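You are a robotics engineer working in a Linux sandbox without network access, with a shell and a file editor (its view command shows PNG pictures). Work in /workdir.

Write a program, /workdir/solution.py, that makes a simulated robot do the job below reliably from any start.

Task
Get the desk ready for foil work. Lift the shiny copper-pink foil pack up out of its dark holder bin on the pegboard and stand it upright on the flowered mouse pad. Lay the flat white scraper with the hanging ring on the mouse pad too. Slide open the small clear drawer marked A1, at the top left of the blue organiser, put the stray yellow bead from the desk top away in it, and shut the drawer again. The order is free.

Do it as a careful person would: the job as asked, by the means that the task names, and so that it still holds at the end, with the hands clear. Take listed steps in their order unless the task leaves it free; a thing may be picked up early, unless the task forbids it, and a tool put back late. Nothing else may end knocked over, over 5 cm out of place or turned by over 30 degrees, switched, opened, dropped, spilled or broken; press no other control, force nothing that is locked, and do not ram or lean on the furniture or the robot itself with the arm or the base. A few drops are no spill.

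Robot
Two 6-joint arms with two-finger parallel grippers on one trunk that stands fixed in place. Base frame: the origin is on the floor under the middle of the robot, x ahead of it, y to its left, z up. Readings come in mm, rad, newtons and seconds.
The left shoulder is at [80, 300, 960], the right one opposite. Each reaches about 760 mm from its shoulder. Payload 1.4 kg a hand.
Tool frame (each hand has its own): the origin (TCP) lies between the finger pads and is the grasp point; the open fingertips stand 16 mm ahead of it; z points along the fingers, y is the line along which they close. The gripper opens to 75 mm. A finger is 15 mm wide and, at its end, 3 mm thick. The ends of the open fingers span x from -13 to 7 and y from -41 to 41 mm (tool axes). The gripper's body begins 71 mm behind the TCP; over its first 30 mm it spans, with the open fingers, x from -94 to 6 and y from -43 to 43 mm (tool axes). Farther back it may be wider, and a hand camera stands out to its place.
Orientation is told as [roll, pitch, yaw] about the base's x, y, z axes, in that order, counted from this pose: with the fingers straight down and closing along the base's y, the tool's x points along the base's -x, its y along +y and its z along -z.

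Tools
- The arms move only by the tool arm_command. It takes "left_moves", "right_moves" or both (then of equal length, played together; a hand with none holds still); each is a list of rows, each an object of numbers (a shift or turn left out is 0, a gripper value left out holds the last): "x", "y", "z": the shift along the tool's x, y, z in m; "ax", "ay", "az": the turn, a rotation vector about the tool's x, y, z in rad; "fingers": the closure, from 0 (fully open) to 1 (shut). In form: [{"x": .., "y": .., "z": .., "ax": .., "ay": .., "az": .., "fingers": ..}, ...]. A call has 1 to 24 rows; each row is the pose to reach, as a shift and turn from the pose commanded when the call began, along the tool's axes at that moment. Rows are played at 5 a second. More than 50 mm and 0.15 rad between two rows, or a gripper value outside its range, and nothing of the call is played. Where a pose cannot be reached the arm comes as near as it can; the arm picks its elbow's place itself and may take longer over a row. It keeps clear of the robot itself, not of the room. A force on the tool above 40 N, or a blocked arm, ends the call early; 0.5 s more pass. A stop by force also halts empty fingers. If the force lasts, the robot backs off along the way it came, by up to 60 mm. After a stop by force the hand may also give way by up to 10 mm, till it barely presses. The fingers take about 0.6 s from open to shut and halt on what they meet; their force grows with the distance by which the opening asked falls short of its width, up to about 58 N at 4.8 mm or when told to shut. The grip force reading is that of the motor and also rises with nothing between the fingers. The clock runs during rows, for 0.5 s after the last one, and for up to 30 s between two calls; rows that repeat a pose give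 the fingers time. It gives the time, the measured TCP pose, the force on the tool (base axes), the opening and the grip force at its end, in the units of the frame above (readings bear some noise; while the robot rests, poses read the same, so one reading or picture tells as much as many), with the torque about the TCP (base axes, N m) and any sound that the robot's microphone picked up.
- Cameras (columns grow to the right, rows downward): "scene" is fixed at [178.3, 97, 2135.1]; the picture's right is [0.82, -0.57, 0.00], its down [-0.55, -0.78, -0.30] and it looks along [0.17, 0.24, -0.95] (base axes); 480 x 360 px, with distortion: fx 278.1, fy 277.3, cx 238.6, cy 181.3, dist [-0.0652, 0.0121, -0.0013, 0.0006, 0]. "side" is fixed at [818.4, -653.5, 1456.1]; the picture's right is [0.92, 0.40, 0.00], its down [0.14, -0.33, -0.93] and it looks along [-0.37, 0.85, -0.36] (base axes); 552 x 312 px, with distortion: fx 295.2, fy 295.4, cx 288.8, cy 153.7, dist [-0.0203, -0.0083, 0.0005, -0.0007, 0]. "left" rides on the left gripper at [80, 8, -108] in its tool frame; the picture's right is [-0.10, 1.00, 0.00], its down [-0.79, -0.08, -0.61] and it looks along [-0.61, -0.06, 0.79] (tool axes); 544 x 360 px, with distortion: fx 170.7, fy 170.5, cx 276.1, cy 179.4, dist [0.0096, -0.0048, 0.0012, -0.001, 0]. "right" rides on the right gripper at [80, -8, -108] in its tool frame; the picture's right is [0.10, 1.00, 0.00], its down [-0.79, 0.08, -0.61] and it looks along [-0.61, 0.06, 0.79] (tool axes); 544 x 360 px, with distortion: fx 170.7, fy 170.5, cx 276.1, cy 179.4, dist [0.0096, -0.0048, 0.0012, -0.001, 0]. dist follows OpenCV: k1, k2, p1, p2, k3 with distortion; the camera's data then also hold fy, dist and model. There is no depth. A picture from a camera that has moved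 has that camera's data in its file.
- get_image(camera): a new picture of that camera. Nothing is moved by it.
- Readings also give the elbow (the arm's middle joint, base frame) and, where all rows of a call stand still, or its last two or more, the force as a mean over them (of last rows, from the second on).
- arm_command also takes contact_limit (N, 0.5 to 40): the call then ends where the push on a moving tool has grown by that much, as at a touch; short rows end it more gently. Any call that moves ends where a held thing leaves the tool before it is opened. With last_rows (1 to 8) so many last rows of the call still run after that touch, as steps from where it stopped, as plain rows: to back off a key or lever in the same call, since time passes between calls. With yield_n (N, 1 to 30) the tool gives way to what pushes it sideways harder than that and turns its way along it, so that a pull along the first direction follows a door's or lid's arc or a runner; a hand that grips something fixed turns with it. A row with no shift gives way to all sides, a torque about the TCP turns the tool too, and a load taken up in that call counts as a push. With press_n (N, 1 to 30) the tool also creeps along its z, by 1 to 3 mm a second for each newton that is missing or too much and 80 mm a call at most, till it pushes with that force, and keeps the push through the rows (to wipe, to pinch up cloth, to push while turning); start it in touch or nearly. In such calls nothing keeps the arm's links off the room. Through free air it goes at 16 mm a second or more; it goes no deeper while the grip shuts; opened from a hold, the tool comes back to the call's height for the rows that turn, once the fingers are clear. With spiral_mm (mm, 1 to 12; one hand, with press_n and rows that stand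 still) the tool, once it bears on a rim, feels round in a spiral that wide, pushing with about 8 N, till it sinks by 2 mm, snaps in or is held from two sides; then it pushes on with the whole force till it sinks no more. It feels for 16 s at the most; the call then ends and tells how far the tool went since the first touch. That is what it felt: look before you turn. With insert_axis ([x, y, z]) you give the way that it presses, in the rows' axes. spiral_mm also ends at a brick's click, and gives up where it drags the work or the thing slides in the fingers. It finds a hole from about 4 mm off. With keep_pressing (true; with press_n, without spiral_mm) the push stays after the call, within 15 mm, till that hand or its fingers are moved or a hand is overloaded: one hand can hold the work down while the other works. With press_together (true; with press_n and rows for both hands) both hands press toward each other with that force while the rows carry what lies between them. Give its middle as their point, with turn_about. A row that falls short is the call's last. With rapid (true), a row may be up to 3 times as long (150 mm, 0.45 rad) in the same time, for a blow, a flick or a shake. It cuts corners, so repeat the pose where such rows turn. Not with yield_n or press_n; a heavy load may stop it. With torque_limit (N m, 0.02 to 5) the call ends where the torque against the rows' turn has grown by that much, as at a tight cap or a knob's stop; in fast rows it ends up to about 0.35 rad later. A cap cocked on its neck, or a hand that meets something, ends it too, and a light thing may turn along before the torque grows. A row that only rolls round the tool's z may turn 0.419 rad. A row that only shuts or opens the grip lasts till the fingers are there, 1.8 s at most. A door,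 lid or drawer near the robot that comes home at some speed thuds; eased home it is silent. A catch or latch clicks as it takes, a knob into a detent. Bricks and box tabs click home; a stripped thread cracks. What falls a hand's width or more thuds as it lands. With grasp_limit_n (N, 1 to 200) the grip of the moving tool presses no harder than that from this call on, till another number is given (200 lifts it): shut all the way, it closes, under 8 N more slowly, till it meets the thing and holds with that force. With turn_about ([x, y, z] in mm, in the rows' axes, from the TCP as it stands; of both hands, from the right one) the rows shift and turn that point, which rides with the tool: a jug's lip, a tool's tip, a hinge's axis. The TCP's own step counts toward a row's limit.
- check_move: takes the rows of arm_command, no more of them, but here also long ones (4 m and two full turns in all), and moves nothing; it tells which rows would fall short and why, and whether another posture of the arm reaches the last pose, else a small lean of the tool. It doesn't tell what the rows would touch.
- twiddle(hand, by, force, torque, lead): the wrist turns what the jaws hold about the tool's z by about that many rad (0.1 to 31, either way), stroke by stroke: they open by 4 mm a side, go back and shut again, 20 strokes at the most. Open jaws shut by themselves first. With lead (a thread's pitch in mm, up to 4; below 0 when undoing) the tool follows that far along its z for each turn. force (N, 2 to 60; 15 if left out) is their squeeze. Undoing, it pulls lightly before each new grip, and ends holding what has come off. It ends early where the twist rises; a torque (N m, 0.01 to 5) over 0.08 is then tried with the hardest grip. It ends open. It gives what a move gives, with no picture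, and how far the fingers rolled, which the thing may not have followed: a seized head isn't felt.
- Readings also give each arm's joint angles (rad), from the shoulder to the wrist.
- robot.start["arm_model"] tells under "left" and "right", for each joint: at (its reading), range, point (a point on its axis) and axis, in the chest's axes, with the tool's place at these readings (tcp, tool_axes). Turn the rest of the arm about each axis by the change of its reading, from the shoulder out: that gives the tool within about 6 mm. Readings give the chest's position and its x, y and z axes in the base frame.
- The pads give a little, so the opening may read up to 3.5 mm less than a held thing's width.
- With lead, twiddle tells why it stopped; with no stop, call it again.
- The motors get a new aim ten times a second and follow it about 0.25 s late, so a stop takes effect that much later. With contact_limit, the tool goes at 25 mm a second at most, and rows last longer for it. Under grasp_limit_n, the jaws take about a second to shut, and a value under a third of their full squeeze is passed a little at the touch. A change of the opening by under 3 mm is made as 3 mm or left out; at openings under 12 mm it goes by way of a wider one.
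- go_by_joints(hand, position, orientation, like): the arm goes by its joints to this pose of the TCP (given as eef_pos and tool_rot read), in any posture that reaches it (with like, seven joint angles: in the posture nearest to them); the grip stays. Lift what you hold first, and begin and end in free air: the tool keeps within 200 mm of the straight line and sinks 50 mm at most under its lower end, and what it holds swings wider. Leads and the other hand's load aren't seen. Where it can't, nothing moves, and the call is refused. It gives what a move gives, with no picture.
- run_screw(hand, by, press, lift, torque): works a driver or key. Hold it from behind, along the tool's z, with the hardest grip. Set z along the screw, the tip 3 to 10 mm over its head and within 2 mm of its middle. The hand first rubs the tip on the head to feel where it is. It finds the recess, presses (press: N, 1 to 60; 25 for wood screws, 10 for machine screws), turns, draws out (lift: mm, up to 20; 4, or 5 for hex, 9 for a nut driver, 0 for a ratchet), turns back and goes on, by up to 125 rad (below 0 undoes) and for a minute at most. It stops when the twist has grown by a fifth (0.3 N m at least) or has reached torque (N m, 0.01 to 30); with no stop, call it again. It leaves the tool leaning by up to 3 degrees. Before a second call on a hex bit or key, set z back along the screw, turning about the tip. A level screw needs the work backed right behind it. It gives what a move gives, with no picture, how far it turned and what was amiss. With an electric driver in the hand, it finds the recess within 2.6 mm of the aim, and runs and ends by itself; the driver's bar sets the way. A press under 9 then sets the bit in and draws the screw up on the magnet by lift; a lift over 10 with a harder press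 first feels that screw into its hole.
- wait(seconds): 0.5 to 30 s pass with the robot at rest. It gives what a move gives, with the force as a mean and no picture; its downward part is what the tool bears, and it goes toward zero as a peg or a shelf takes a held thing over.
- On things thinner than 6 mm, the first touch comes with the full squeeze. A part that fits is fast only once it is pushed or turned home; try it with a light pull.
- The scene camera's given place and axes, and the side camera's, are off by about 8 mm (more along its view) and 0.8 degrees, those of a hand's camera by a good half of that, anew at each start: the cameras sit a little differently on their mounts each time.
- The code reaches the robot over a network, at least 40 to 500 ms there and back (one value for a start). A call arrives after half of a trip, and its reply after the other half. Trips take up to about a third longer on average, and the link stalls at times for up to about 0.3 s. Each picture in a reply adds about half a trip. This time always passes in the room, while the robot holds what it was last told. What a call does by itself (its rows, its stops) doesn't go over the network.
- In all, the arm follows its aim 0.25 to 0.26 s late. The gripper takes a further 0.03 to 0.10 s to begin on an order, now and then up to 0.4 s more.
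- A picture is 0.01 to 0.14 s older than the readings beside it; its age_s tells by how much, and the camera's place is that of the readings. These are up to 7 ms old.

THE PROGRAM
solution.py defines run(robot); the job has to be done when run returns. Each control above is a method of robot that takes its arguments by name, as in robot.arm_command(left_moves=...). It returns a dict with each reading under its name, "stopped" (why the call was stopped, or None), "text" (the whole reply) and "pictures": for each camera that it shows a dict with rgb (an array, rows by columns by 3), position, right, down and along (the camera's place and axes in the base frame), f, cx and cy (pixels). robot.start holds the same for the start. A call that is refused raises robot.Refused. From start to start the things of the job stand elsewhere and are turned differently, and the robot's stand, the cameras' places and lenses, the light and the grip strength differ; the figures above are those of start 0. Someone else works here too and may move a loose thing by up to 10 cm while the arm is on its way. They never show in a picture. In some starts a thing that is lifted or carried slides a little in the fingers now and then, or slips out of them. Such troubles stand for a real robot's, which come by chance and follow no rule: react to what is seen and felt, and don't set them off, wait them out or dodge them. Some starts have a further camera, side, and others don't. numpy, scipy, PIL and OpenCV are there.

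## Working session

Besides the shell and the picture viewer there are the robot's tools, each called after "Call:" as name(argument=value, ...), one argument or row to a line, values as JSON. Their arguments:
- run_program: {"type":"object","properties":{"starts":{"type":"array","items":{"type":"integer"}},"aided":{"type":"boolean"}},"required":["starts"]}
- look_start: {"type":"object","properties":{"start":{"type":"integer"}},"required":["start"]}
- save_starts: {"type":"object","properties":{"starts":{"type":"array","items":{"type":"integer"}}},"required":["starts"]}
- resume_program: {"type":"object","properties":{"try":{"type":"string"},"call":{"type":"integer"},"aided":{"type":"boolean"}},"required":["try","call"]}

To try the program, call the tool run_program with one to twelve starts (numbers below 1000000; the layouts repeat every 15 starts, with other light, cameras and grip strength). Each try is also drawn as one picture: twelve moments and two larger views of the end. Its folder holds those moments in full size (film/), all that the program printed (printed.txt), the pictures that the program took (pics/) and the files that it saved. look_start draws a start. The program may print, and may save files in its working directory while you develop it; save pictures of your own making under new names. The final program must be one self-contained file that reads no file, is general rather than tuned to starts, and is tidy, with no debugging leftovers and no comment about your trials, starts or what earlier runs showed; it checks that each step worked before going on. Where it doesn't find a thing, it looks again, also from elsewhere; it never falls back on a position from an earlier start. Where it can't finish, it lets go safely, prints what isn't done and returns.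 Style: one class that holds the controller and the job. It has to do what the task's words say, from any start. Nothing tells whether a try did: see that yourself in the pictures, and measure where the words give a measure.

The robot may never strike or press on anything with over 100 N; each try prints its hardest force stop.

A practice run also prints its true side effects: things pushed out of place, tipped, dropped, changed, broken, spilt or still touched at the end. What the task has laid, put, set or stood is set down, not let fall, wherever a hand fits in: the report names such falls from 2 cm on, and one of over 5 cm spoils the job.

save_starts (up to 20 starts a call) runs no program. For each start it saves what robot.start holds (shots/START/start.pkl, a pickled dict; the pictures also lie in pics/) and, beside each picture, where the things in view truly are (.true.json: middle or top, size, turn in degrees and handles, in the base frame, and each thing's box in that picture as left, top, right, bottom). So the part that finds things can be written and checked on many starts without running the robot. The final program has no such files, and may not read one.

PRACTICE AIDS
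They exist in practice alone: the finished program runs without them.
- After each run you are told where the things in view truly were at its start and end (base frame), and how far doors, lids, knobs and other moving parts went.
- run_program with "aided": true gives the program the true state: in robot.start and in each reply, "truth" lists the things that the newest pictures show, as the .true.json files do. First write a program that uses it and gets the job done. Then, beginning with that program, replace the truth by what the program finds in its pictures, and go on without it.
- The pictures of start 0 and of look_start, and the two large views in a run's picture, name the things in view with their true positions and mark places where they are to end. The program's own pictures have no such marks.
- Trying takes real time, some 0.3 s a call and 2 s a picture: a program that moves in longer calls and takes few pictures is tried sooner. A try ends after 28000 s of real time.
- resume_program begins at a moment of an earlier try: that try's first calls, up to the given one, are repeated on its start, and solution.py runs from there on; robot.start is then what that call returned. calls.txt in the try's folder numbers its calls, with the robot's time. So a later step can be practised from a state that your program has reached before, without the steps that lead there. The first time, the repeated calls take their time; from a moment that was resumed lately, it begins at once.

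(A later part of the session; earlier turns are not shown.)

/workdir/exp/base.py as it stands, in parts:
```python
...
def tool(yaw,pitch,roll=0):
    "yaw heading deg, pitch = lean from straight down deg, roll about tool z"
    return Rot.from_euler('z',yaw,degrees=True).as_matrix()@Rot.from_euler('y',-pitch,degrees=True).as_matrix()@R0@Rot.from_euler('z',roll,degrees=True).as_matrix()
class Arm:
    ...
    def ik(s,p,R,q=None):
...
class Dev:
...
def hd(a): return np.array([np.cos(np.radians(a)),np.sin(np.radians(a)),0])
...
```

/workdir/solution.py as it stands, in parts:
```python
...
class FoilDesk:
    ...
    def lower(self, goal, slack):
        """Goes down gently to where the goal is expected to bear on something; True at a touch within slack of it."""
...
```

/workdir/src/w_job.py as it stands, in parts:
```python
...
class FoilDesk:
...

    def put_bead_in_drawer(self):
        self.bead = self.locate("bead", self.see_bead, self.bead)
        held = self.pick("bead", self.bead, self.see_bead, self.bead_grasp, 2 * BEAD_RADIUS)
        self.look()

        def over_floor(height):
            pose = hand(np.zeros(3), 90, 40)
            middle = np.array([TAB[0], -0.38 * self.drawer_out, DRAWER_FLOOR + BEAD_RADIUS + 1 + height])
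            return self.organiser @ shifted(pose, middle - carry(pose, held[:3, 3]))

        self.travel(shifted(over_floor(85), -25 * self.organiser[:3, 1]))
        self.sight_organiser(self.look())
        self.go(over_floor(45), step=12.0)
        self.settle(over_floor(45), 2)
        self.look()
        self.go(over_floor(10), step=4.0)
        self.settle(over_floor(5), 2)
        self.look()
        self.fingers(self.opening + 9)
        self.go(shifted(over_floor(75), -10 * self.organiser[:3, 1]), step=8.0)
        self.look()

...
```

View /workdir/v/a.png

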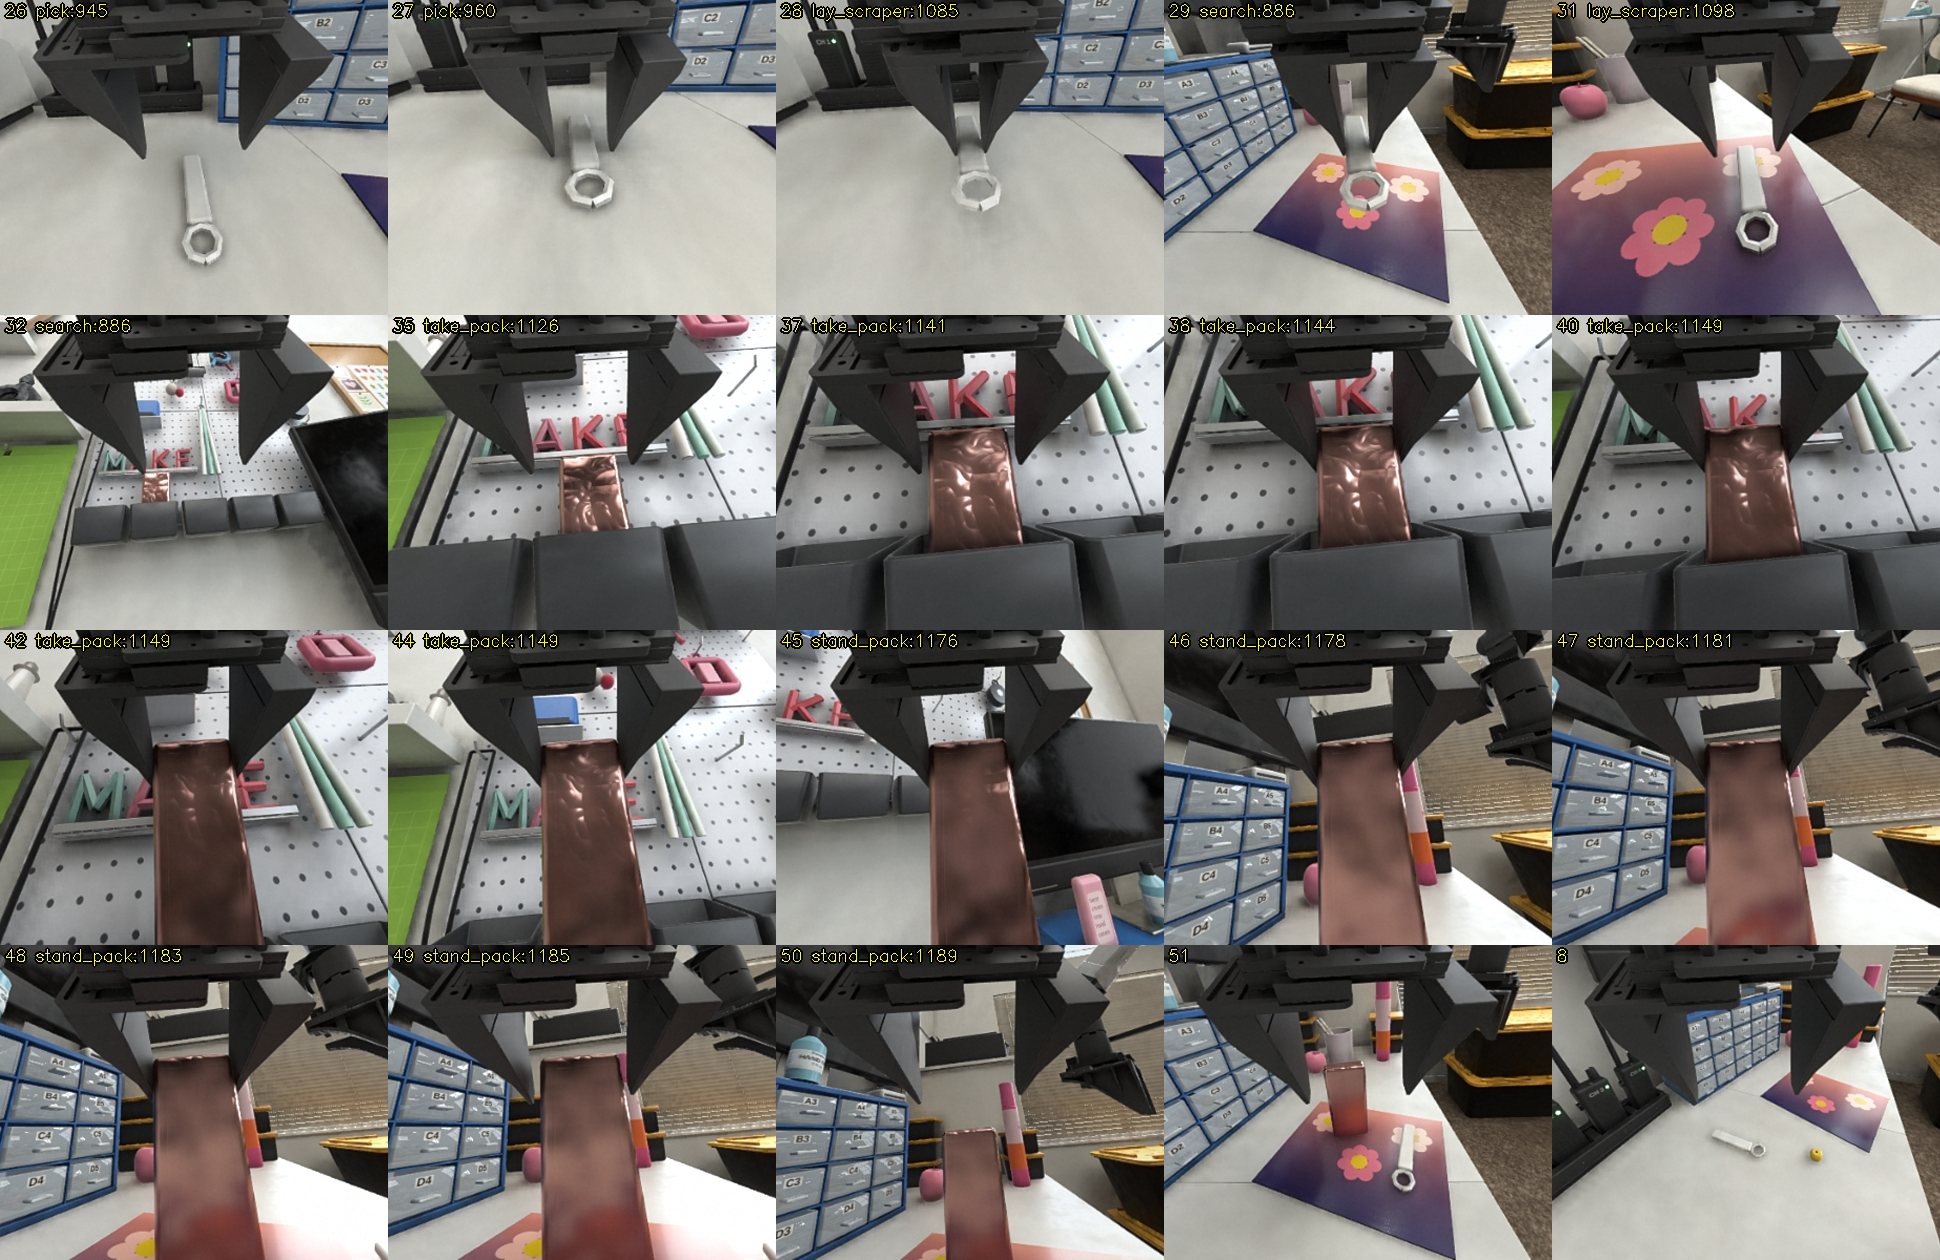

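Call:
run_program(
  starts=[1,3,5,7,11,13],
  aided=true,
)

```text
start 1: the program ran to its end; ended at 62 s after 36 calls; force stops 0; side effects: none; picture: runs/006_start1/film.png
truly, at the start (base frame, mm): foil flake pack middle [391.0, 729.0, 1244.0], turned -45.0 degrees; mouse pad middle [500.0, -30.0, 736.0], turned -107.0 degrees; scraper middle [432.0, 291.0, 739.0], turned -45.0 degrees; bead organiser drawer middle [660.0, 354.0, 907.0], slid to 0.0 (shut 0.0, open 101.0); chunky bead middle [303.0, 199.0, 743.0], turned 138.0 degrees; hand cream tube middle [624.0, 331.0, 1000.0], turned -61.0 degrees; bead organiser drawer middle [660.0, 354.0, 858.0], slid to 0.0 (shut 0.0, open 101.0); two-way radio volume knob middle [563.0, 514.0, 883.0], turned to 0.0 degrees (shut 0.0, open 120.0); two-way radio middle [604.0, 467.0, 872.0], turned -49.0 degrees; bead organiser drawer middle [660.0, 354.0, 809.0], slid to 0.0 (shut 0.0, open 101.0); two-way radio middle [555.0, 524.0, 872.0], turned -49.0 degrees; two-way radio talk button middle [536.0, 545.0, 837.0], slid to -0.0 (shut 0.0, open 3.0); spray glue can middle [686.0, -255.0, 870.0], turned -45.0 degrees; two-way radio volume knob middle [515.0, 570.0, 883.0], turned to 0.0 degrees (shut 0.0, open 120.0); bead organiser drawer middle [660.0, 354.0, 760.0], slid to 0.0 (shut 0.0, open 101.0); bead organiser drawer middle [697.0, 287.0, 907.0], slid to 0.0 (shut 0.0, open 101.0)
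truly, at the end (base frame, mm): foil flake pack middle [391.0, 729.0, 1244.0], turned -45.0 degrees; mouse pad middle [500.0, -30.0, 736.0], turned -107.0 degrees; scraper middle [432.0, 291.0, 739.0], turned -45.0 degrees; bead organiser drawer middle [584.0, 311.0, 907.0], slid to 87.6 (shut 0.0, open 101.0); bead organiser top row first drawer top [585.0, 312.0, 897.0], turned -61.0 degrees; spray glue can middle [686.0, -255.0, 870.0], turned -45.0 degrees; sealed snap tub middle [732.0, -329.0, 834.0], turned -48.0 degrees; sealed snap tub middle [732.0, -329.0, 768.0], turned -43.0 degrees; hand cream tube middle [624.0, 331.0, 1000.0], turned -61.0 degrees; two-way radio volume knob middle [563.0, 514.0, 883.0], turned to 0.0 degrees (shut 0.0, open 120.0); two-way radio volume knob middle [612.0, 457.0, 883.0], turned to 0.0 degrees (shut 0.0, open 120.0); two-way radio talk button middle [585.0, 488.0, 837.0], slid to -0.0 (shut 0.0, open 3.0); bead organiser drawer middle [660.0, 354.0, 858.0], slid to 0.0 (shut 0.0, open 101.0); two-way radio volume knob middle [515.0, 570.0, 883.0], turned to 0.0 degrees (shut 0.0, open 120.0); two-way radio middle [555.0, 524.0, 872.0], turned -49.0 degrees; two-way radio middle [604.0, 467.0, 872.0], turned -49.0 degrees
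truly, parts that move: bead organiser drawer slides from 0 (shut) to 101 (open) mm: 0 at the start, 0 to 87.6 on the way, 0 at the end; two-way radio volume knob turns from 0 (shut) to 120 (open) degrees: 0 at the start, 0 to 0 on the way, 0 at the end; two-way radio talk button slides from 0 (shut) to 3 (open) mm: -0 at the start, -0 to -0 on the way, -0 at the end; two-way radio volume knob turns from 0 (shut) to 120 (open) degrees: 0 at the start, 0 to 0 on the way, 0 at the end; two-way radio volume knob turns from 0 (shut) to 120 (open) degrees: 0 at the start, 0 to 0 on the way, 0 at the end; two-way radio volume knob turns from 0 (shut) to 120 (open) degrees: 0 at the start, 0 to 0 on the way, 0 at the end
ad)
                ~~~~~~~~~~~^^^^^^^^^^^^^^^^^^^^^^^^^^^^^^^^^^
  File "solution.py", line 899, in locate
    found = self.search(finder, poses + list(self.desk_views()))
  File "solution.py", line 885, in search
    self.travel(pose)
    ~~~~~~~~~~~^^^^^^
  File "solution.py", line 810, in travel
    self.go(*way, **options)
    ~~~~~~~^^^^^^^^^^^^^^^^^
  File "solution.py", line 747, in go
    raise Trouble("the arm was stopped on its way")
<run_path>.Trouble: the arm was stopped on its way

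start 3: the program ran to its end; ended at 188 s after 146 calls; force stops 0; side effects: none; picture: runs/006_start3/film.png
truly, at the start (base frame, mm): foil flake pack middle [391.0, 588.0, 1244.0], turned -45.0 degrees; mouse pad middle [447.0, -127.0, 736.0], turned -131.0 degrees; scraper middle [432.0, 150.0, 739.0], turned -45.0 degrees; bead organiser drawer middle [660.0, 212.0, 907.0], slid to 0.0 (shut 0.0, open 101.0); chunky bead middle [412.0, 45.0, 743.0], turned -148.0 degrees; bead organiser top row first drawer top [661.0, 213.0, 897.0], turned -61.0 degrees; two-way radio volume knob middle [563.0, 372.0, 883.0], turned to 0.0 degrees (shut 0.0, open 120.0); two-way radio middle [506.0, 438.0, 872.0], turned -49.0 degrees; two-way radio talk button middle [488.0, 459.0, 837.0], slid to -0.0 (shut 0.0, open 3.0); two-way radio middle [555.0, 382.0, 872.0], turned -49.0 degrees; two-way radio volume knob middle [465.0, 485.0, 883.0], turned to 0.0 degrees (shut 0.0, open 120.0); two-way radio talk button middle [585.0, 347.0, 837.0], slid to -0.0 (shut 0.0, open 3.0); two-way radio middle [457.0, 495.0, 872.0], turned -49.0 degrees; radio charger middle [530.0, 410.0, 757.0], turned -49.0 degrees; two-way radio middle [604.0, 326.0, 872.0], turned -49.0 degrees; two-way radio talk button middle [438.0, 516.0, 837.0], slid to -0.0 (shut 0.0, open 3.0)
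truly, at the end (base frame, mm): foil flake pack middle [451.0, -162.0, 803.0], turned -140.0 degrees; mouse pad middle [447.0, -127.0, 736.0], turned -131.0 degrees; scraper middle [499.0, -74.0, 742.0], turned -133.0 degrees; bead organiser drawer middle [657.0, 210.0, 907.0], slid to 4.1 (shut 0.0, open 101.0); bead organiser top row first drawer top [658.0, 211.0, 897.0], turned -61.0 degrees; spray glue can middle [686.0, -396.0, 870.0], turned -45.0 degrees; hand gel bottle middle [693.0, 61.0, 1003.0], turned -45.0 degrees; hand cream tube middle [624.0, 189.0, 1000.0], turned -61.0 degrees; bead tube middle [715.0, 75.0, 808.0], turned 27.0 degrees; bead organiser drawer middle [697.0, 146.0, 907.0], slid to 0.0 (shut 0.0, open 101.0); sealed snap tub middle [732.0, -470.0, 834.0], turned -48.0 degrees; bead organiser drawer middle [734.0, 79.0, 907.0], slid to 0.0 (shut 0.0, open 101.0); bead organiser drawer middle [697.0, 146.0, 858.0], slid to 0.0 (shut 0.0, open 101.0); bead organiser drawer middle [734.0, 79.0, 858.0], slid to 0.0 (shut 0.0, open 101.0); bead tube middle [679.0, 142.0, 759.0], turned 28.0 degrees; bead tube middle [715.0, 75.0, 759.0], turned 30.0 degrees
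truly, parts that move: bead organiser drawer slides from 0 (shut) to 101 (open) mm: 0 at the start, 0 to 86.8 on the way, 0 at the end; two-way radio volume knob turns from 0 (shut) to 120 (open) degrees: 0 at the start, 0 to 0 on the way, 0 at the end; two-way radio talk button slides from 0 (shut) to 3 (open) mm: -0 at the start, -0 to -0 on the way, -0 at the end; two-way radio volume knob turns from 0 (shut) to 120 (open) degrees: 0 at the start, 0 to 0 on the way, 0 at the end; two-way radio volume knob turns from 0 (shut) to 120 (open) degrees: 0 at the start, 0 to 0 on the way, 0 at the end; vinyl plotter go button slides from 0 (shut) to 3 (open) mm: -0 at the start, -0 to -0 on the way, -0 at the end; two-way radio volume knob turns from 0 (shut) to 120 (open) degrees: 0 at the start, 0 to 0 on the way, 0 at the end; vinyl plotter load button slides from 0 (shut) to 3 (open) mm: -0 at the start, -0 to -0 on the way, -0 at the end

start 5: the program ran to its end; ended at 212 s after 162 calls; force stops 0; side effects: none; picture: runs/006_start5/film.png
truly, at the start (base frame, mm): foil flake pack middle [462.0, 658.0, 1244.0], turned -45.0 degrees; mouse pad middle [608.0, -133.0, 736.0], turned 124.0 degrees; scraper middle [503.0, 220.0, 739.0], turned -45.0 degrees; bead organiser drawer middle [731.0, 283.0, 907.0], slid to 0.0 (shut 0.0, open 101.0); chunky bead middle [461.0, 52.0, 743.0], turned -146.0 degrees; bead organiser top row first drawer top [732.0, 284.0, 897.0], turned -61.0 degrees; two-way radio volume knob middle [585.0, 499.0, 883.0], turned to 0.0 degrees (shut 0.0, open 120.0); two-way radio middle [625.0, 453.0, 872.0], turned -49.0 degrees; two-way radio middle [577.0, 509.0, 872.0], turned -49.0 degrees; two-way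 radio talk button middle [558.0, 530.0, 837.0], slid to -0.0 (shut 0.0, open 3.0); two-way radio volume knob middle [536.0, 556.0, 883.0], turned to 0.0 degrees (shut 0.0, open 120.0); two-way radio middle [675.0, 396.0, 872.0], turned -49.0 degrees; radio charger middle [601.0, 481.0, 757.0], turned -49.0 degrees; two-way radio middle [528.0, 565.0, 872.0], turned -49.0 degrees; two-way radio talk button middle [509.0, 586.0, 837.0], slid to -0.0 (shut 0.0, open 3.0); hand cream tube middle [695.0, 260.0, 1000.0], turned -61.0 degrees
truly, at the end (base frame, mm): foil flake pack middle [660.0, -178.0, 803.0], turned -148.0 degrees; mouse pad middle [608.0, -133.0, 736.0], turned 124.0 degrees; scraper middle [548.0, -126.0, 742.0], turned -146.0 degrees; bead organiser drawer middle [727.0, 281.0, 907.0], slid to 4.7 (shut 0.0, open 101.0); chunky bead middle [722.0, 275.0, 907.0], turned -91.0 degrees; hand gel bottle middle [763.0, 132.0, 1003.0], turned -45.0 degrees; spray glue can middle [757.0, -325.0, 870.0], turned -45.0 degrees; card reader middle [847.0, -8.0, 961.0], turned -61.0 degrees; bead tube middle [786.0, 146.0, 808.0], turned 27.0 degrees; bead organiser drawer middle [805.0, 149.0, 907.0], slid to 0.0 (shut 0.0, open 101.0); bead organiser drawer middle [805.0, 149.0, 858.0], slid to 0.0 (shut 0.0, open 101.0); bead organiser drawer middle [842.0, 83.0, 907.0], slid to 0.0 (shut 0.0, open 101.0); hand cream tube middle [695.0, 260.0, 1000.0], turned -61.0 degrees; bead organiser drawer middle [842.0, 83.0, 858.0], slid to 0.0 (shut 0.0, open 101.0); bead organiser drawer middle [768.0, 216.0, 907.0], slid to 0.0 (shut 0.0, open 101.0); bead tube middle [786.0, 146.0, 759.0], turned 30.0 degrees
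truly, parts that move: bead organiser drawer slides from 0 (shut) to 101 (open) mm: 0 at the start, 0 to 87.1 on the way, 0 at the end; two-way radio volume knob turns from 0 (shut) to 120 (open) degrees: 0 at the start, 0 to 0 on the way, 0 at the end; two-way radio talk button slides from 0 (shut) to 3 (open) mm: -0 at the start, -0 to -0 on the way, -0 at the end; two-way radio volume knob turns from 0 (shut) to 120 (open) degrees: 0 at the start, 0 to 0 on the way, 0 at the end; vinyl plotter go button slides from 0 (shut) to 3 (open) mm: -0 at the start, -0 to -0 on the way, -0 at the end; two-way radio volume knob turns from 0 (shut) to 120 (open) degrees: 0 at the start, 0 to 0 on the way, 0 at the end; vinyl plotter load button slides from 0 (shut) to 3 (open) mm: -0 at the start, -0 to -0 on the way, -0 at the end; two-way radio volume knob turns from 0 (shut) to 120 (open) degrees: 0 at the start, 0 to 0 on the way, 0 at the end

start 7: the program ran to its end; ended at 145 s after 91 calls; force stops 0; side effects: none; picture: runs/006_start7/film.png
truly, at the start (base frame, mm): foil flake pack middle [356.0, 694.0, 1244.0], turned -45.0 degrees; mouse pad middle [521.0, -5.0, 736.0], turned -40.0 degrees; scraper middle [397.0, 256.0, 739.0], turned -45.0 degrees; bead organiser drawer middle [625.0, 318.0, 907.0], slid to 0.0 (shut 0.0, open 101.0); chunky bead middle [306.0, 15.0, 743.0], turned -50.0 degrees; two-way radio volume knob middle [528.0, 478.0, 883.0], turned to 0.0 degrees (shut 0.0, open 120.0); hand cream tube middle [589.0, 295.0, 1000.0], turned -61.0 degrees; two-way radio middle [568.0, 432.0, 872.0], turned -49.0 degrees; bead organiser drawer middle [625.0, 318.0, 858.0], slid to 0.0 (shut 0.0, open 101.0); two-way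 radio middle [519.0, 488.0, 872.0], turned -49.0 degrees; two-way radio talk button middle [501.0, 509.0, 837.0], slid to -0.0 (shut 0.0, open 3.0); bead organiser drawer middle [625.0, 318.0, 809.0], slid to 0.0 (shut 0.0, open 101.0); two-way radio volume knob middle [479.0, 534.0, 883.0], turned to 0.0 degrees (shut 0.0, open 120.0); spray glue can middle [651.0, -290.0, 870.0], turned -45.0 degrees; bead organiser drawer middle [625.0, 318.0, 760.0], slid to 0.0 (shut 0.0, open 101.0); two-way radio middle [471.0, 544.0, 872.0], turned -49.0 degrees
truly, at the end (base frame, mm): foil flake pack middle [356.0, 694.0, 1244.0], turned -45.0 degrees; mouse pad middle [521.0, -5.0, 736.0], turned -40.0 degrees; scraper middle [416.0, 345.0, 739.0], turned -45.0 degrees; bead organiser drawer middle [620.0, 316.0, 907.0], slid to 5.8 (shut 0.0, open 101.0); bead organiser top row first drawer top [621.0, 316.0, 897.0], turned -61.0 degrees; bead organiser drawer middle [625.0, 318.0, 760.0], slid to 0.0 (shut 0.0, open 101.0); bead organiser drawer middle [625.0, 318.0, 809.0], slid to 0.0 (shut 0.0, open 101.0); spray glue can middle [651.0, -290.0, 870.0], turned -45.0 degrees; two-way radio middle [568.0, 432.0, 872.0], turned -49.0 degrees; bead organiser drawer middle [625.0, 318.0, 858.0], slid to 0.0 (shut 0.0, open 101.0); bead organiser drawer middle [662.0, 252.0, 760.0], slid to 0.0 (shut 0.0, open 101.0); bead organiser drawer middle [662.0, 252.0, 809.0], slid to 0.0 (shut 0.0, open 101.0); two-way radio middle [519.0, 488.0, 872.0], turned -49.0 degrees; radio charger middle [495.0, 516.0, 757.0], turned -49.0 degrees; bead organiser drawer middle [662.0, 252.0, 858.0], slid to 0.0 (shut 0.0, open 101.0); sealed snap tub middle [697.0, -364.0, 834.0],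 turned -48.0 degrees
truly, parts that move: bead organiser drawer slides from 0 (shut) to 101 (open) mm: 0 at the start, 0 to 86.9 on the way, 0 at the end; two-way radio volume knob turns from 0 (shut) to 120 (open) degrees: 0 at the start, 0 to 0 on the way, 0 at the end; two-way radio talk button slides from 0 (shut) to 3 (open) mm: -0 at the start, -0 to -0 on the way, -0 at the end; two-way radio volume knob turns from 0 (shut) to 120 (open) degrees: 0 at the start, 0 to 0 on the way, 0 at the end; two-way radio volume knob turns from 0 (shut) to 120 (open) degrees: 0 at the start, 0 to 0 on the way, 0 at the end; two-way radio volume knob turns from 0 (shut) to 120 (open) degrees: 0 at the start, 0 to 0 on the way, 0 at the end
Traceback (most recent call last):
  File "solution.py", line 1256, in run
    d.run()
    ~~~~~^^
  File "solution.py", line 1200, in run
    self.lay_scraper()
    ~~~~~~~~~~~~~~~~^^
  File "solution.py", line 1084, in lay_scraper
    held = self.pick("scraper", self.scraper, self.see_scraper, self.scraper_grasp, SCRAPER_WIDTH)
  File "solution.py", line 969, in pick
    raise Trouble(f"the fingers missed the {name}")
<run_path>.Trouble: the fingers missed the scraper

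start 11: the program ran to its end; ended at 132 s after 95 calls; force stops 0; side effects: peg tool is still touched; picture: runs/006_start11/film.png
truly, at the start (base frame, mm): foil flake pack middle [356.0, 623.0, 1244.0], turned -45.0 degrees; mouse pad middle [494.0, -151.0, 736.0], turned 65.0 degrees; scraper middle [397.0, 185.0, 739.0], turned -45.0 degrees; bead organiser drawer middle [625.0, 248.0, 907.0], slid to 0.0 (shut 0.0, open 101.0); chunky bead middle [301.0, -45.0, 743.0], turned -176.0 degrees; two-way radio middle [519.0, 418.0, 872.0], turned -49.0 degrees; two-way radio volume knob middle [479.0, 464.0, 883.0], turned to 0.0 degrees (shut 0.0, open 120.0); two-way radio middle [568.0, 361.0, 872.0], turned -49.0 degrees; two-way radio middle [471.0, 473.0, 872.0], turned -49.0 degrees; two-way radio talk button middle [452.0, 495.0, 837.0], slid to -0.0 (shut 0.0, open 3.0); radio charger middle [495.0, 445.0, 757.0], turned -49.0 degrees; two-way radio volume knob middle [430.0, 520.0, 883.0], turned to 0.0 degrees (shut 0.0, open 120.0); bead organiser drawer middle [625.0, 248.0, 858.0], slid to 0.0 (shut 0.0, open 101.0); hand cream tube middle [589.0, 225.0, 1000.0], turned -61.0 degrees; two-way radio middle [421.0, 530.0, 872.0], turned -49.0 degrees; bead organiser drawer middle [625.0, 248.0, 809.0], slid to 0.0 (shut 0.0, open 101.0)
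truly, at the end (base frame, mm): foil flake pack middle [356.0, 623.0, 1244.0], turned -45.0 degrees; mouse pad middle [494.0, -151.0, 736.0], turned 65.0 degrees; scraper middle [430.0, -78.0, 900.0], turned -135.0 degrees; bead organiser drawer middle [622.0, 246.0, 907.0], slid to 3.1 (shut 0.0, open 101.0); spray glue can middle [651.0, -361.0, 870.0], turned -45.0 degrees; hand gel bottle middle [657.0, 97.0, 1003.0], turned -45.0 degrees; card reader middle [741.0, -43.0, 961.0], turned -61.0 degrees; sealed snap tub middle [697.0, -435.0, 834.0], turned -48.0 degrees; bead tube middle [717.0, 44.0, 808.0], turned 29.0 degrees; bead tube middle [680.0, 111.0, 808.0], turned 27.0 degrees; bead organiser drawer middle [699.0, 114.0, 907.0], slid to 0.0 (shut 0.0, open 101.0); bead organiser drawer middle [736.0, 47.0, 907.0], slid to 0.0 (shut 0.0, open 101.0); bead organiser drawer middle [699.0, 114.0, 858.0], slid to 0.0 (shut 0.0, open 101.0); bead organiser drawer middle [736.0, 47.0, 858.0], slid to 0.0 (shut 0.0, open 101.0); sealed snap tub middle [697.0, -435.0, 768.0], turned -43.0 degrees; bead organiser drawer middle [662.0, 181.0, 907.0], slid to 0.0 (shut 0.0, open 101.0)
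truly, parts that move: bead organiser drawer slides from 0 (shut) to 101 (open) mm: 0 at the start, 0 to 88.1 on the way, 0 at the end; two-way radio volume knob turns from 0 (shut) to 120 (open) degrees: 0 at the start, 0 to 0 on the way, 0 at the end; two-way radio talk button slides from 0 (shut) to 3 (open) mm: -0 at the start, -0 to -0 on the way, -0 at the end; two-way radio volume knob turns from 0 (shut) to 120 (open) degrees: 0 at the start, 0 to 0 on the way, 0 at the end; two-way radio volume knob turns from 0 (shut) to 120 (open) degrees: 0 at the start, 0 to 0 on the way, 0 at the end; two-way radio volume knob turns from 0 (shut) to 120 (open) degrees: 0 at the start, 0 to 0 on the way, 0 at the end; two-way radio volume knob turns from 0 (shut) to 120 (open) degrees: 0 at the start, 0 to 0 on the way, 0 at the end
Traceback (most recent call last):
  File "solution.py", line 1256, in run
    d.run()
    ~~~~~^^
  File "solution.py", line 1200, in run
    self.lay_scraper()
    ~~~~~~~~~~~~~~~~^^
  File "solution.py", line 1089, in lay_scraper
    raise Trouble("the mouse pad is out of reach")
<run_path>.Trouble: the mouse pad is out of reach

start 13: the program ran to its end; ended at 211 s after 155 calls; force stops 0; side effects: none; picture: runs/006_start13/film.png
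truly, at the start (base frame, mm): foil flake pack middle [414.0, 617.0, 1244.0], turned 129.0 degrees; mouse pad middle [551.0, -73.0, 736.0], turned 105.0 degrees; scraper middle [468.0, 185.0, 739.0], turned -45.0 degrees; bead organiser drawer middle [696.0, 248.0, 907.0], slid to 0.0 (shut 0.0, open 101.0); chunky bead middle [343.0, -4.0, 743.0], turned 21.0 degrees; bead organiser top row first drawer top [697.0, 248.0, 897.0], turned -61.0 degrees; two-way radio volume knob middle [550.0, 464.0, 883.0], turned to 0.0 degrees (shut 0.0, open 120.0); two-way radio volume knob middle [598.0, 408.0, 883.0], turned to 0.0 degrees (shut 0.0, open 120.0); two-way radio middle [590.0, 418.0, 872.0], turned -49.0 degrees; two-way radio middle [541.0, 473.0, 872.0], turned -49.0 degrees; two-way radio talk button middle [523.0, 495.0, 837.0], slid to -0.0 (shut 0.0, open 3.0); two-way radio volume knob middle [501.0, 520.0, 883.0], turned to 0.0 degrees (shut 0.0, open 120.0); two-way radio volume knob middle [648.0, 351.0, 883.0], turned to 0.0 degrees (shut 0.0, open 120.0); two-way radio middle [639.0, 361.0, 872.0], turned -49.0 degrees; vinyl plotter go button middle [346.0, 552.0, 882.0], slid to -0.0 (shut 0.0, open 3.0); two-way radio middle [492.0, 530.0, 872.0], turned -49.0 degrees
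truly, at the end (base frame, mm): foil flake pack middle [566.0, -111.0, 803.0], turned 50.0 degrees; mouse pad middle [551.0, -73.0, 736.0], turned 106.0 degrees; scraper middle [539.0, -10.0, 742.0], turned -75.0 degrees; bead organiser drawer middle [691.0, 245.0, 907.0], slid to 4.6 (shut 0.0, open 101.0); bead organiser top row first drawer top [693.0, 246.0, 897.0], turned -61.0 degrees; hand gel bottle middle [728.0, 97.0, 1003.0], turned -45.0 degrees; hand cream tube middle [660.0, 225.0, 1000.0], turned -61.0 degrees; bead tube middle [751.0, 111.0, 808.0], turned 27.0 degrees; bead organiser drawer middle [770.0, 114.0, 907.0], slid to 0.0 (shut 0.0, open 101.0); bead tube middle [714.0, 178.0, 808.0], turned 28.0 degrees; bead organiser drawer middle [733.0, 181.0, 907.0], slid to 0.0 (shut 0.0, open 101.0); spray glue can middle [721.0, -361.0, 870.0], turned -45.0 degrees; bead organiser drawer middle [770.0, 114.0, 858.0], slid to 0.0 (shut 0.0, open 101.0); bead organiser drawer middle [733.0, 181.0, 858.0], slid to 0.0 (shut 0.0, open 101.0); bead organiser drawer middle [807.0, 47.0, 907.0], slid to 0.0 (shut 0.0, open 101.0); card reader middle [812.0, -43.0, 961.0], turned -61.0 degrees
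truly, parts that move: bead organiser drawer slides from 0 (shut) to 101 (open) mm: 0 at the start, 0 to 85.9 on the way, 0 at the end; two-way radio volume knob turns from 0 (shut) to 120 (open) degrees: 0 at the start, 0 to 0 on the way, 0 at the end; two-way radio volume knob turns from 0 (shut) to 120 (open) degrees: 0 at the start, 0 to 0 on the way, 0 at the end; two-way radio talk button slides from 0 (shut) to 3 (open) mm: -0 at the start, -0 to -0 on the way, -0 at the end; two-way radio volume knob turns from 0 (shut) to 120 (open) degrees: 0 at the start, 0 to 0 on the way, 0 at the end; two-way radio volume knob turns from 0 (shut) to 120 (open) degrees: 0 at the start, 0 to 0 on the way, 0 at the end; vinyl plotter go button slides from 0 (shut) to 3 (open) mm: -0 at the start, -0 to -0 on the way, -0 at the end; vinyl plotter load button slides from 0 (shut) to 3 (open) mm: -0 at the start, -0 to -0 on the way, -0 at the end
```

```bash
cd /workdir; f(){ sed 's/put_bead_in_drawer/pb/g; s/{.grasp_limit_n.: 200}//; s/stopped in row//' | cut -c1-${1:-215}; }; echo ==1; grep -v '^ ' runs/006_start1/trace.txt | tail -5 | f 400; grep -n "" runs/006_start1/calls.txt | tail -2 | cut -c1-300; echo ==7; grep -v '^ ' runs/006_start7/trace.txt | grep -A30 'shut_drawer:1019' | f; echo ==11;  grep -v '^ ' runs/006_start11/trace.txt | tail -8 | f; for s in 3 5 13; do echo == $s; grep 'open_drawer:1002\|shut_drawer:102[012]' runs/006_start$s/trace.txt | f; done; grep -h "settle" runs/006*/trace.txt | awk '{print $5,$6}' | sort | uniq -c | sort -k3n | tr '\n' ';'
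```

```text
==1
left joints allow a turn about the tool's z of: [2.269, -2.094]
chest p 
Traceback (most recent call last):
<run_path>.Trouble: the arm was stopped on its way

35:35 58.7 s get_image
36:36 61.7 s arm_command
==7
#72 t109 shut_drawer:1019 settle True 0 err [-1.3 -0.7  0.5] lead [ 1.3  0.8 -0.5] F [-2.7, 1.6, 0.5] w 38.1
#73 t113 shut_drawer:1020 at [515.6 255.4 896.8] [28. 63.] lag [-11.8  -4.2 -10.5] F [-6.5, -1.2, -0.6] w 38.1 0.0   
#75 t115 shut_drawer:1021 settle True 2 err [ 0.1 -0.9 -0.5] lead [11.   5.2  9.7] F [-6.4, -0.4, 0.4] w 38.1
#76 t118 shut_drawer:1022 at [542.8 268.9 897.8] [28. 63.] lag [-11.   -5.1  -9.6] F [-6.6, -0.8, 0.6] w 38.1 0.0   
#77 t120 shut_drawer:1024 at [498.6 241.8 904.7] [28. 65.] lag [ 1.6 -1.  -2.6] F [3.2, -0.7, -0.1] w 38.1 0.1   
#78 LOOK 23 shut_drawer:1025
#79 t124 search:885<locate:899 at [442.   43.  905.8] [-34.  25.] lag [-0.6  2.6  2.1] F [-7.7, 6.5, -2.4] w 38.1 0.0   
#80 LOOK 24 search:886<locate:899
#81 t128 search:885<locate:899 at [308.7 262.6 904. ] [-8. 25.] lag [ 3.  -0.3 -0.7] F [0.1, -0.4, -1.0] w 38.1 0.1   
#82 LOOK 25 search:886<locate:899
#83 t131 pick:941<lay_scraper:1084 at [308.5 262.8 903.8] [-8. 25.] lag [ 2.2 -0.  -0.7] F [1.4, -1.0, -0.6] w 75.1 0.2   
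#84 t133 pick:944<lay_scraper:1084 at [385.6 245.9 801.9] [44. 25.] lag [-1.9 -0.7  0.9] F [-2.4, 1.9, -0.2] w 75.1 0.0   
#85 LOOK 26 pick:945<lay_scraper:1084
#86 t135 pick:955<lay_scraper:1084 at [389.6 239.4 782.5] [44. 25.] lag [ 3.5 -2.7  5.6] F [-0.4, 0.7, 2.2] w 42.8 0.1   
#87 t136 pick:956<lay_scraper:1084 settle True 1 err [-0.5 -0.8 -0.1] lead [-1.7  2.4 -3.3] F [0.4, 0.1, 2.4] w 42.8
#88 t140 pick:957<lay_scraper:1084 at [386.7 241.7 748.3] [44. 25.] lag [ 1.7 -1.2  0.5] F [2.0, -0.3, -0.1] w 42.8 0.1 {'contact_limit': 6} STOP  12 (left hand): the force on the tool changed by as much as was aske
#89 LOOK 27 pick:960<lay_scraper:1084
#90 t141 pick:965<lay_scraper:1084 settle True 1 err [-0.7 -0.9 -0.9] lead [-0.7  1.9  0.1] F [0.9, -1.9, -1.9] w 42.8
#91 t145 pick:967<lay_scraper:1084 at [385.9 243.6 748. ] [44. 25.] lag [-0.1 -0.9 -0.5] F [0.3, -1.4, -1.4] w 0.0 43.1 {'grasp_limit_n': 25}  
Traceback (most recent call last):
<run_path>.Trouble: the fingers missed the scraper

==11
#91 t127 pick:967<lay_scraper:1084 at [392.2 177.6 749.9] [44. 25.] lag [-0.  -2.3 -0.9] F [-1.0, -0.2, -0.1] w 18.9 23.3 {'grasp_limit_n': 25}  
#92 t128 pick:970<lay_scraper:1084 at [389.2 178.4 789.8] [44. 24.] lag [-3.   0.8 -5.1] F [0.1, 0.4, -2.6] w 18.9 23.6   
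#93 LOOK 28 lay_scraper:1085
#94 t132 search:885<locate:899 at [425.7 -78.8 913.8] [-46.  26.] lag [1.9 3.1 5.1] F [-4.7, 5.1, -2.2] w 18.9 23.1   
#95 LOOK 29 search:886<locate:899
Traceback (most recent call last):
<run_path>.Trouble: the mouse pad is out of reach

== 3
#30 t36 open_drawer:1002 at [584.7 165.6 905.2] [29. 65.] lag [-2.1 -1.4  2.8] F [-6.1, 3.2, 0.3] w 21.1 57.9   
#67 t85 shut_drawer:1020 at [560.9 152.4 902.2] [28. 64.] lag [-9.9 -3.6 -3.7] F [-6.9, -0.3, 0.1] w 37.7 0.0   
#68 t86 shut_drawer:1021 settle True 1 err [-2.1 -1.5 -0.6] lead [9.2 3.9 3.5] F [-8.1, 1.2, 0.6] w 37.8
#69 t88 shut_drawer:1022 at [587.6 166.  902.4] [28. 64.] lag [-9.6 -4.4 -3.5] F [-6.6, 0.5, -0.2] w 37.7 0.1   
== 5
#37 t44 open_drawer:1002 at [648.9 241.6 908.2] [28. 64.] lag [ -0.6  -2.  -10. ] F [2.0, -1.7, 0.6] w 21.0 57.8   
#81 t103 shut_drawer:1020 at [624.7 224.5 898.1] [28. 63.] lag [-10.5  -9.   -9.6] F [-8.5, -1.3, 0.1] w 37.9 0.1   
#83 t104 shut_drawer:1021 settle True 2 err [-0.3 -1.8 -2.2] lead [ 9.9 10.9 11.2] F [-8.8, -0.4, 0.0] w 37.9
#84 t107 shut_drawer:1022 at [651.9 239.  898.6] [28. 63.] lag [-9.6 -8.8 -9.1] F [-9.7, -0.6, -0.1] w 37.9 0.1   
== 13
#30 t42 open_drawer:1002 at [605.8 215.2 909.1] [30. 65.] lag [-2.1 -1.2  3.3] F [-6.2, 0.6, 0.5] w 20.9 53.9   
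#74 t101 shut_drawer:1020 at [583.7 197.4 902.1] [28. 63.] lag [-8.5 -7.  -6.6] F [-7.6, 0.5, 0.7] w 37.4 0.1   
#76 t102 shut_drawer:1021 settle True 2 err [ 0.2 -2.3  0.5] lead [7.8 8.8 5.8] F [-9.9, -0.2, -1.0] w 37.4
#77 t105 shut_drawer:1022 at [610.2 210.2 904. ] [29. 64.] lag [-8.  -9.1 -4.8] F [-7.5, -0.2, 1.1] w 37.4 0.1   
      6 True 0;     33 True 1;     17 True 2;      7 True 3;      2 True 4;      3 True 5;      1 True 6;      1 True 13;
```

```bash
cd /workdir; grep -B1 -A1 STOP runs/006_start1/trace.txt | cut -c1-220; cat > exp/e4.py <<'E'
def run(robot):
    d=Dev(robot); p0,R=d.cmd['left']
    def chk(p,Rr):
        row=dict(zip(('x','y','z','ax','ay','az'),map(float,np.r_[R.T@(np.array(p)-p0)/1000,Rot.from_matrix(R.T@Rr).as_rotvec()])))
        return robot.check_move(left_moves=[row])
    r=chk([220,235,913],tool(-22,25)); print(list(r)); print(r['text'])
    good=chk([400,235,913],tool(-22,25)); print({k:v for k,v in good.items() if k!='pictures'})
    for yaw,pitch in ((0,0),(-25,25),(-60,25),(-30,75),(30,25),(30,75)):
        for z in (760,830,900,1000):
            for r_ in range(420,100,-20):
                p=np.array([60,300,z])+r_*hd(yaw); t=chk(p,tool(yaw,pitch))['text']
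                if t!=good['text'] and 'short' in t and 'none' not in t and 'no row' not in t.lower(): break
            print(yaw,pitch,z,r_,'ik',round(d.arm['left'].ik(p,tool(yaw,pitch))[1],1),t[:150].replace('\n',' '))
E
cat exp/base.py exp/e4.py > solution.py
```

```text
#35 LOOK 13 open_drawer:1014
#36 t62 search:885<locate:899 at [283.7 236.9 908.1] [-11.  33.] lag [ 0.4 -0.5  1.1] F [1.7, -0.5, -0.2] w 43.8 0.0  STOP ]
right_elbow: [199.0, -299.9, 1195.9]
```

Call:
run_program(
  starts=[1],
  aided=true,
)

```text
start 1: the program ran to its end; ended at 107 s after 233 calls; force stops 0; side effects: none; picture: runs/007_start1/film.png
truly, at the start (base frame, mm): foil flake pack middle [391.0, 729.0, 1244.0], turned -45.0 degrees; mouse pad middle [500.0, -30.0, 736.0], turned -107.0 degrees; scraper middle [432.0, 291.0, 739.0], turned -45.0 degrees; bead organiser drawer middle [660.0, 354.0, 907.0], slid to 0.0 (shut 0.0, open 101.0); chunky bead middle [303.0, 199.0, 743.0], turned 138.0 degrees; hand cream tube middle [624.0, 331.0, 1000.0], turned -61.0 degrees; bead organiser drawer middle [660.0, 354.0, 858.0], slid to 0.0 (shut 0.0, open 101.0); two-way radio volume knob middle [563.0, 514.0, 883.0], turned to 0.0 degrees (shut 0.0, open 120.0); two-way radio middle [604.0, 467.0, 872.0], turned -49.0 degrees; bead organiser drawer middle [660.0, 354.0, 809.0], slid to 0.0 (shut 0.0, open 101.0); two-way radio middle [555.0, 524.0, 872.0], turned -49.0 degrees; two-way radio talk button middle [536.0, 545.0, 837.0], slid to -0.0 (shut 0.0, open 3.0); spray glue can middle [686.0, -255.0, 870.0], turned -45.0 degrees; two-way radio volume knob middle [515.0, 570.0, 883.0], turned to 0.0 degrees (shut 0.0, open 120.0); bead organiser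 drawer middle [660.0, 354.0, 760.0], slid to 0.0 (shut 0.0, open 101.0); bead organiser drawer middle [697.0, 287.0, 907.0], slid to 0.0 (shut 0.0, open 101.0)
truly, at the end (base frame, mm): foil flake pack middle [391.0, 729.0, 1244.0], turned -45.0 degrees; mouse pad middle [500.0, -30.0, 736.0], turned -107.0 degrees; scraper middle [432.0, 291.0, 739.0], turned -45.0 degrees; bead organiser drawer middle [660.0, 354.0, 907.0], slid to 0.0 (shut 0.0, open 101.0); chunky bead middle [303.0, 199.0, 743.0], turned 138.0 degrees; hand cream tube middle [624.0, 331.0, 1000.0], turned -61.0 degrees; bead organiser drawer middle [660.0, 354.0, 858.0], slid to 0.0 (shut 0.0, open 101.0); two-way radio volume knob middle [563.0, 514.0, 883.0], turned to 0.0 degrees (shut 0.0, open 120.0); two-way radio middle [604.0, 467.0, 872.0], turned -49.0 degrees; bead organiser drawer middle [660.0, 354.0, 809.0], slid to 0.0 (shut 0.0, open 101.0); two-way radio middle [555.0, 524.0, 872.0], turned -49.0 degrees; two-way radio talk button middle [536.0, 545.0, 837.0], slid to -0.0 (shut 0.0, open 3.0); spray glue can middle [686.0, -255.0, 870.0], turned -45.0 degrees; two-way radio volume knob middle [515.0, 570.0, 883.0], turned to 0.0 degrees (shut 0.0, open 120.0); bead organiser drawer middle [660.0, 354.0, 760.0], slid to 0.0 (shut 0.0, open 101.0); bead organiser drawer middle [697.0, 287.0, 907.0], slid to 0.0 (shut 0.0, open 101.0)
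truly, parts that move: bead organiser drawer slides from 0 (shut) to 101 (open) mm: 0 at the start, 0 to 0 on the way, 0 at the end; two-way radio volume knob turns from 0 (shut) to 120 (open) degrees: 0 at the start, 0 to 0 on the way, 0 at the end; two-way radio talk button slides from 0 (shut) to 3 (open) mm: -0 at the start, -0 to -0 on the way, -0 at the end; two-way radio volume knob turns from 0 (shut) to 120 (open) degrees: 0 at the start, 0 to 0 on the way, 0 at the end
40 ik 0.0 left hand would fall short: row 1 (row 1: the arm would meet the robot's body; short by 36.0 mm and 0.105 rad; no clear posture reaches the last pose 
-60 25 830 300 ik 0.0 left hand would fall short: row 1 (row 1: the arm would meet the robot's body; short by 14.0 mm and 0.052 rad; no clear posture reaches the last pose 
-60 25 900 200 ik 0.0 left hand would fall short: row 1 (row 1: the arm would meet the robot's body; short by 54.0 mm and 0.209 rad; no clear posture reaches the last pose 
-60 25 1000 120 ik 0.0 every row is in reach
-30 75 760 420 ik 49.7 left hand would fall short: row 1 (row 1: joint 4 at its end (1 is at the shoulder); short by 12.0 mm and 0.07 rad; no clear posture reaches the last 
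-30 75 830 360 ik 24.8 left hand would fall short: row 1 (row 1: joint 4 at its end (1 is at the shoulder); short by 3.0 mm and 0.035 rad; no clear posture reaches the last 
-30 75 900 300 ik 22.4 left hand would fall short: row 1 (row 1: joint 3 at its end (1 is at the shoulder); short by 5.0 mm and 0.035 rad; no clear posture reaches the last 
-30 75 1000 220 ik 0.0 left hand would fall short: row 1 (row 1: the arm would meet the robot's body; short by 27.0 mm and 0.175 rad; no clear posture reaches the last pose 
30 25 760 260 ik 0.0 left hand would fall short: row 1 (row 1: the arm would meet the robot's body; short by 27.0 mm and 0.087 rad; no clear posture reaches the last pose 
30 25 830 180 ik 0.0 left hand would fall short: row 1 (row 1: the arm would meet the robot's body; short by 24.0 mm and 0.07 rad; no clear posture reaches the last pose f
30 25 900 200 ik 0.0 left hand would fall short: row 1 (row 1: the arm would meet the robot's body; short by 18.0 mm and 0.052 rad; no clear posture reaches the last pose 
30 25 1000 120 ik 0.0 every row is in reach
30 75 760 420 ik 49.7 left hand would fall short: row 1 (row 1: joint 4 at its end (1 is at the shoulder); short by 13.0 mm and 0.07 rad; no clear posture reaches the last 
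30 75 830 360 ik 24.8 left hand would fall short: row 1 (row 1: joint 4 at its end (1 is at the shoulder); short by 3.0 mm and 0.035 rad; no clear posture reaches the last 
30 75 900 300 ik 22.4 left hand would fall short: row 1 (row 1: joint 3 at its end (1 is at the shoulder); short by 5.0 mm and 0.035 rad; no clear posture reaches the last 
30 75 1000 220 ik 0.0 left hand would fall short: row 1 (row 1: the arm would meet the robot's body; short by 27.0 mm and 0.175 rad; no clear posture reaches the last pose
```

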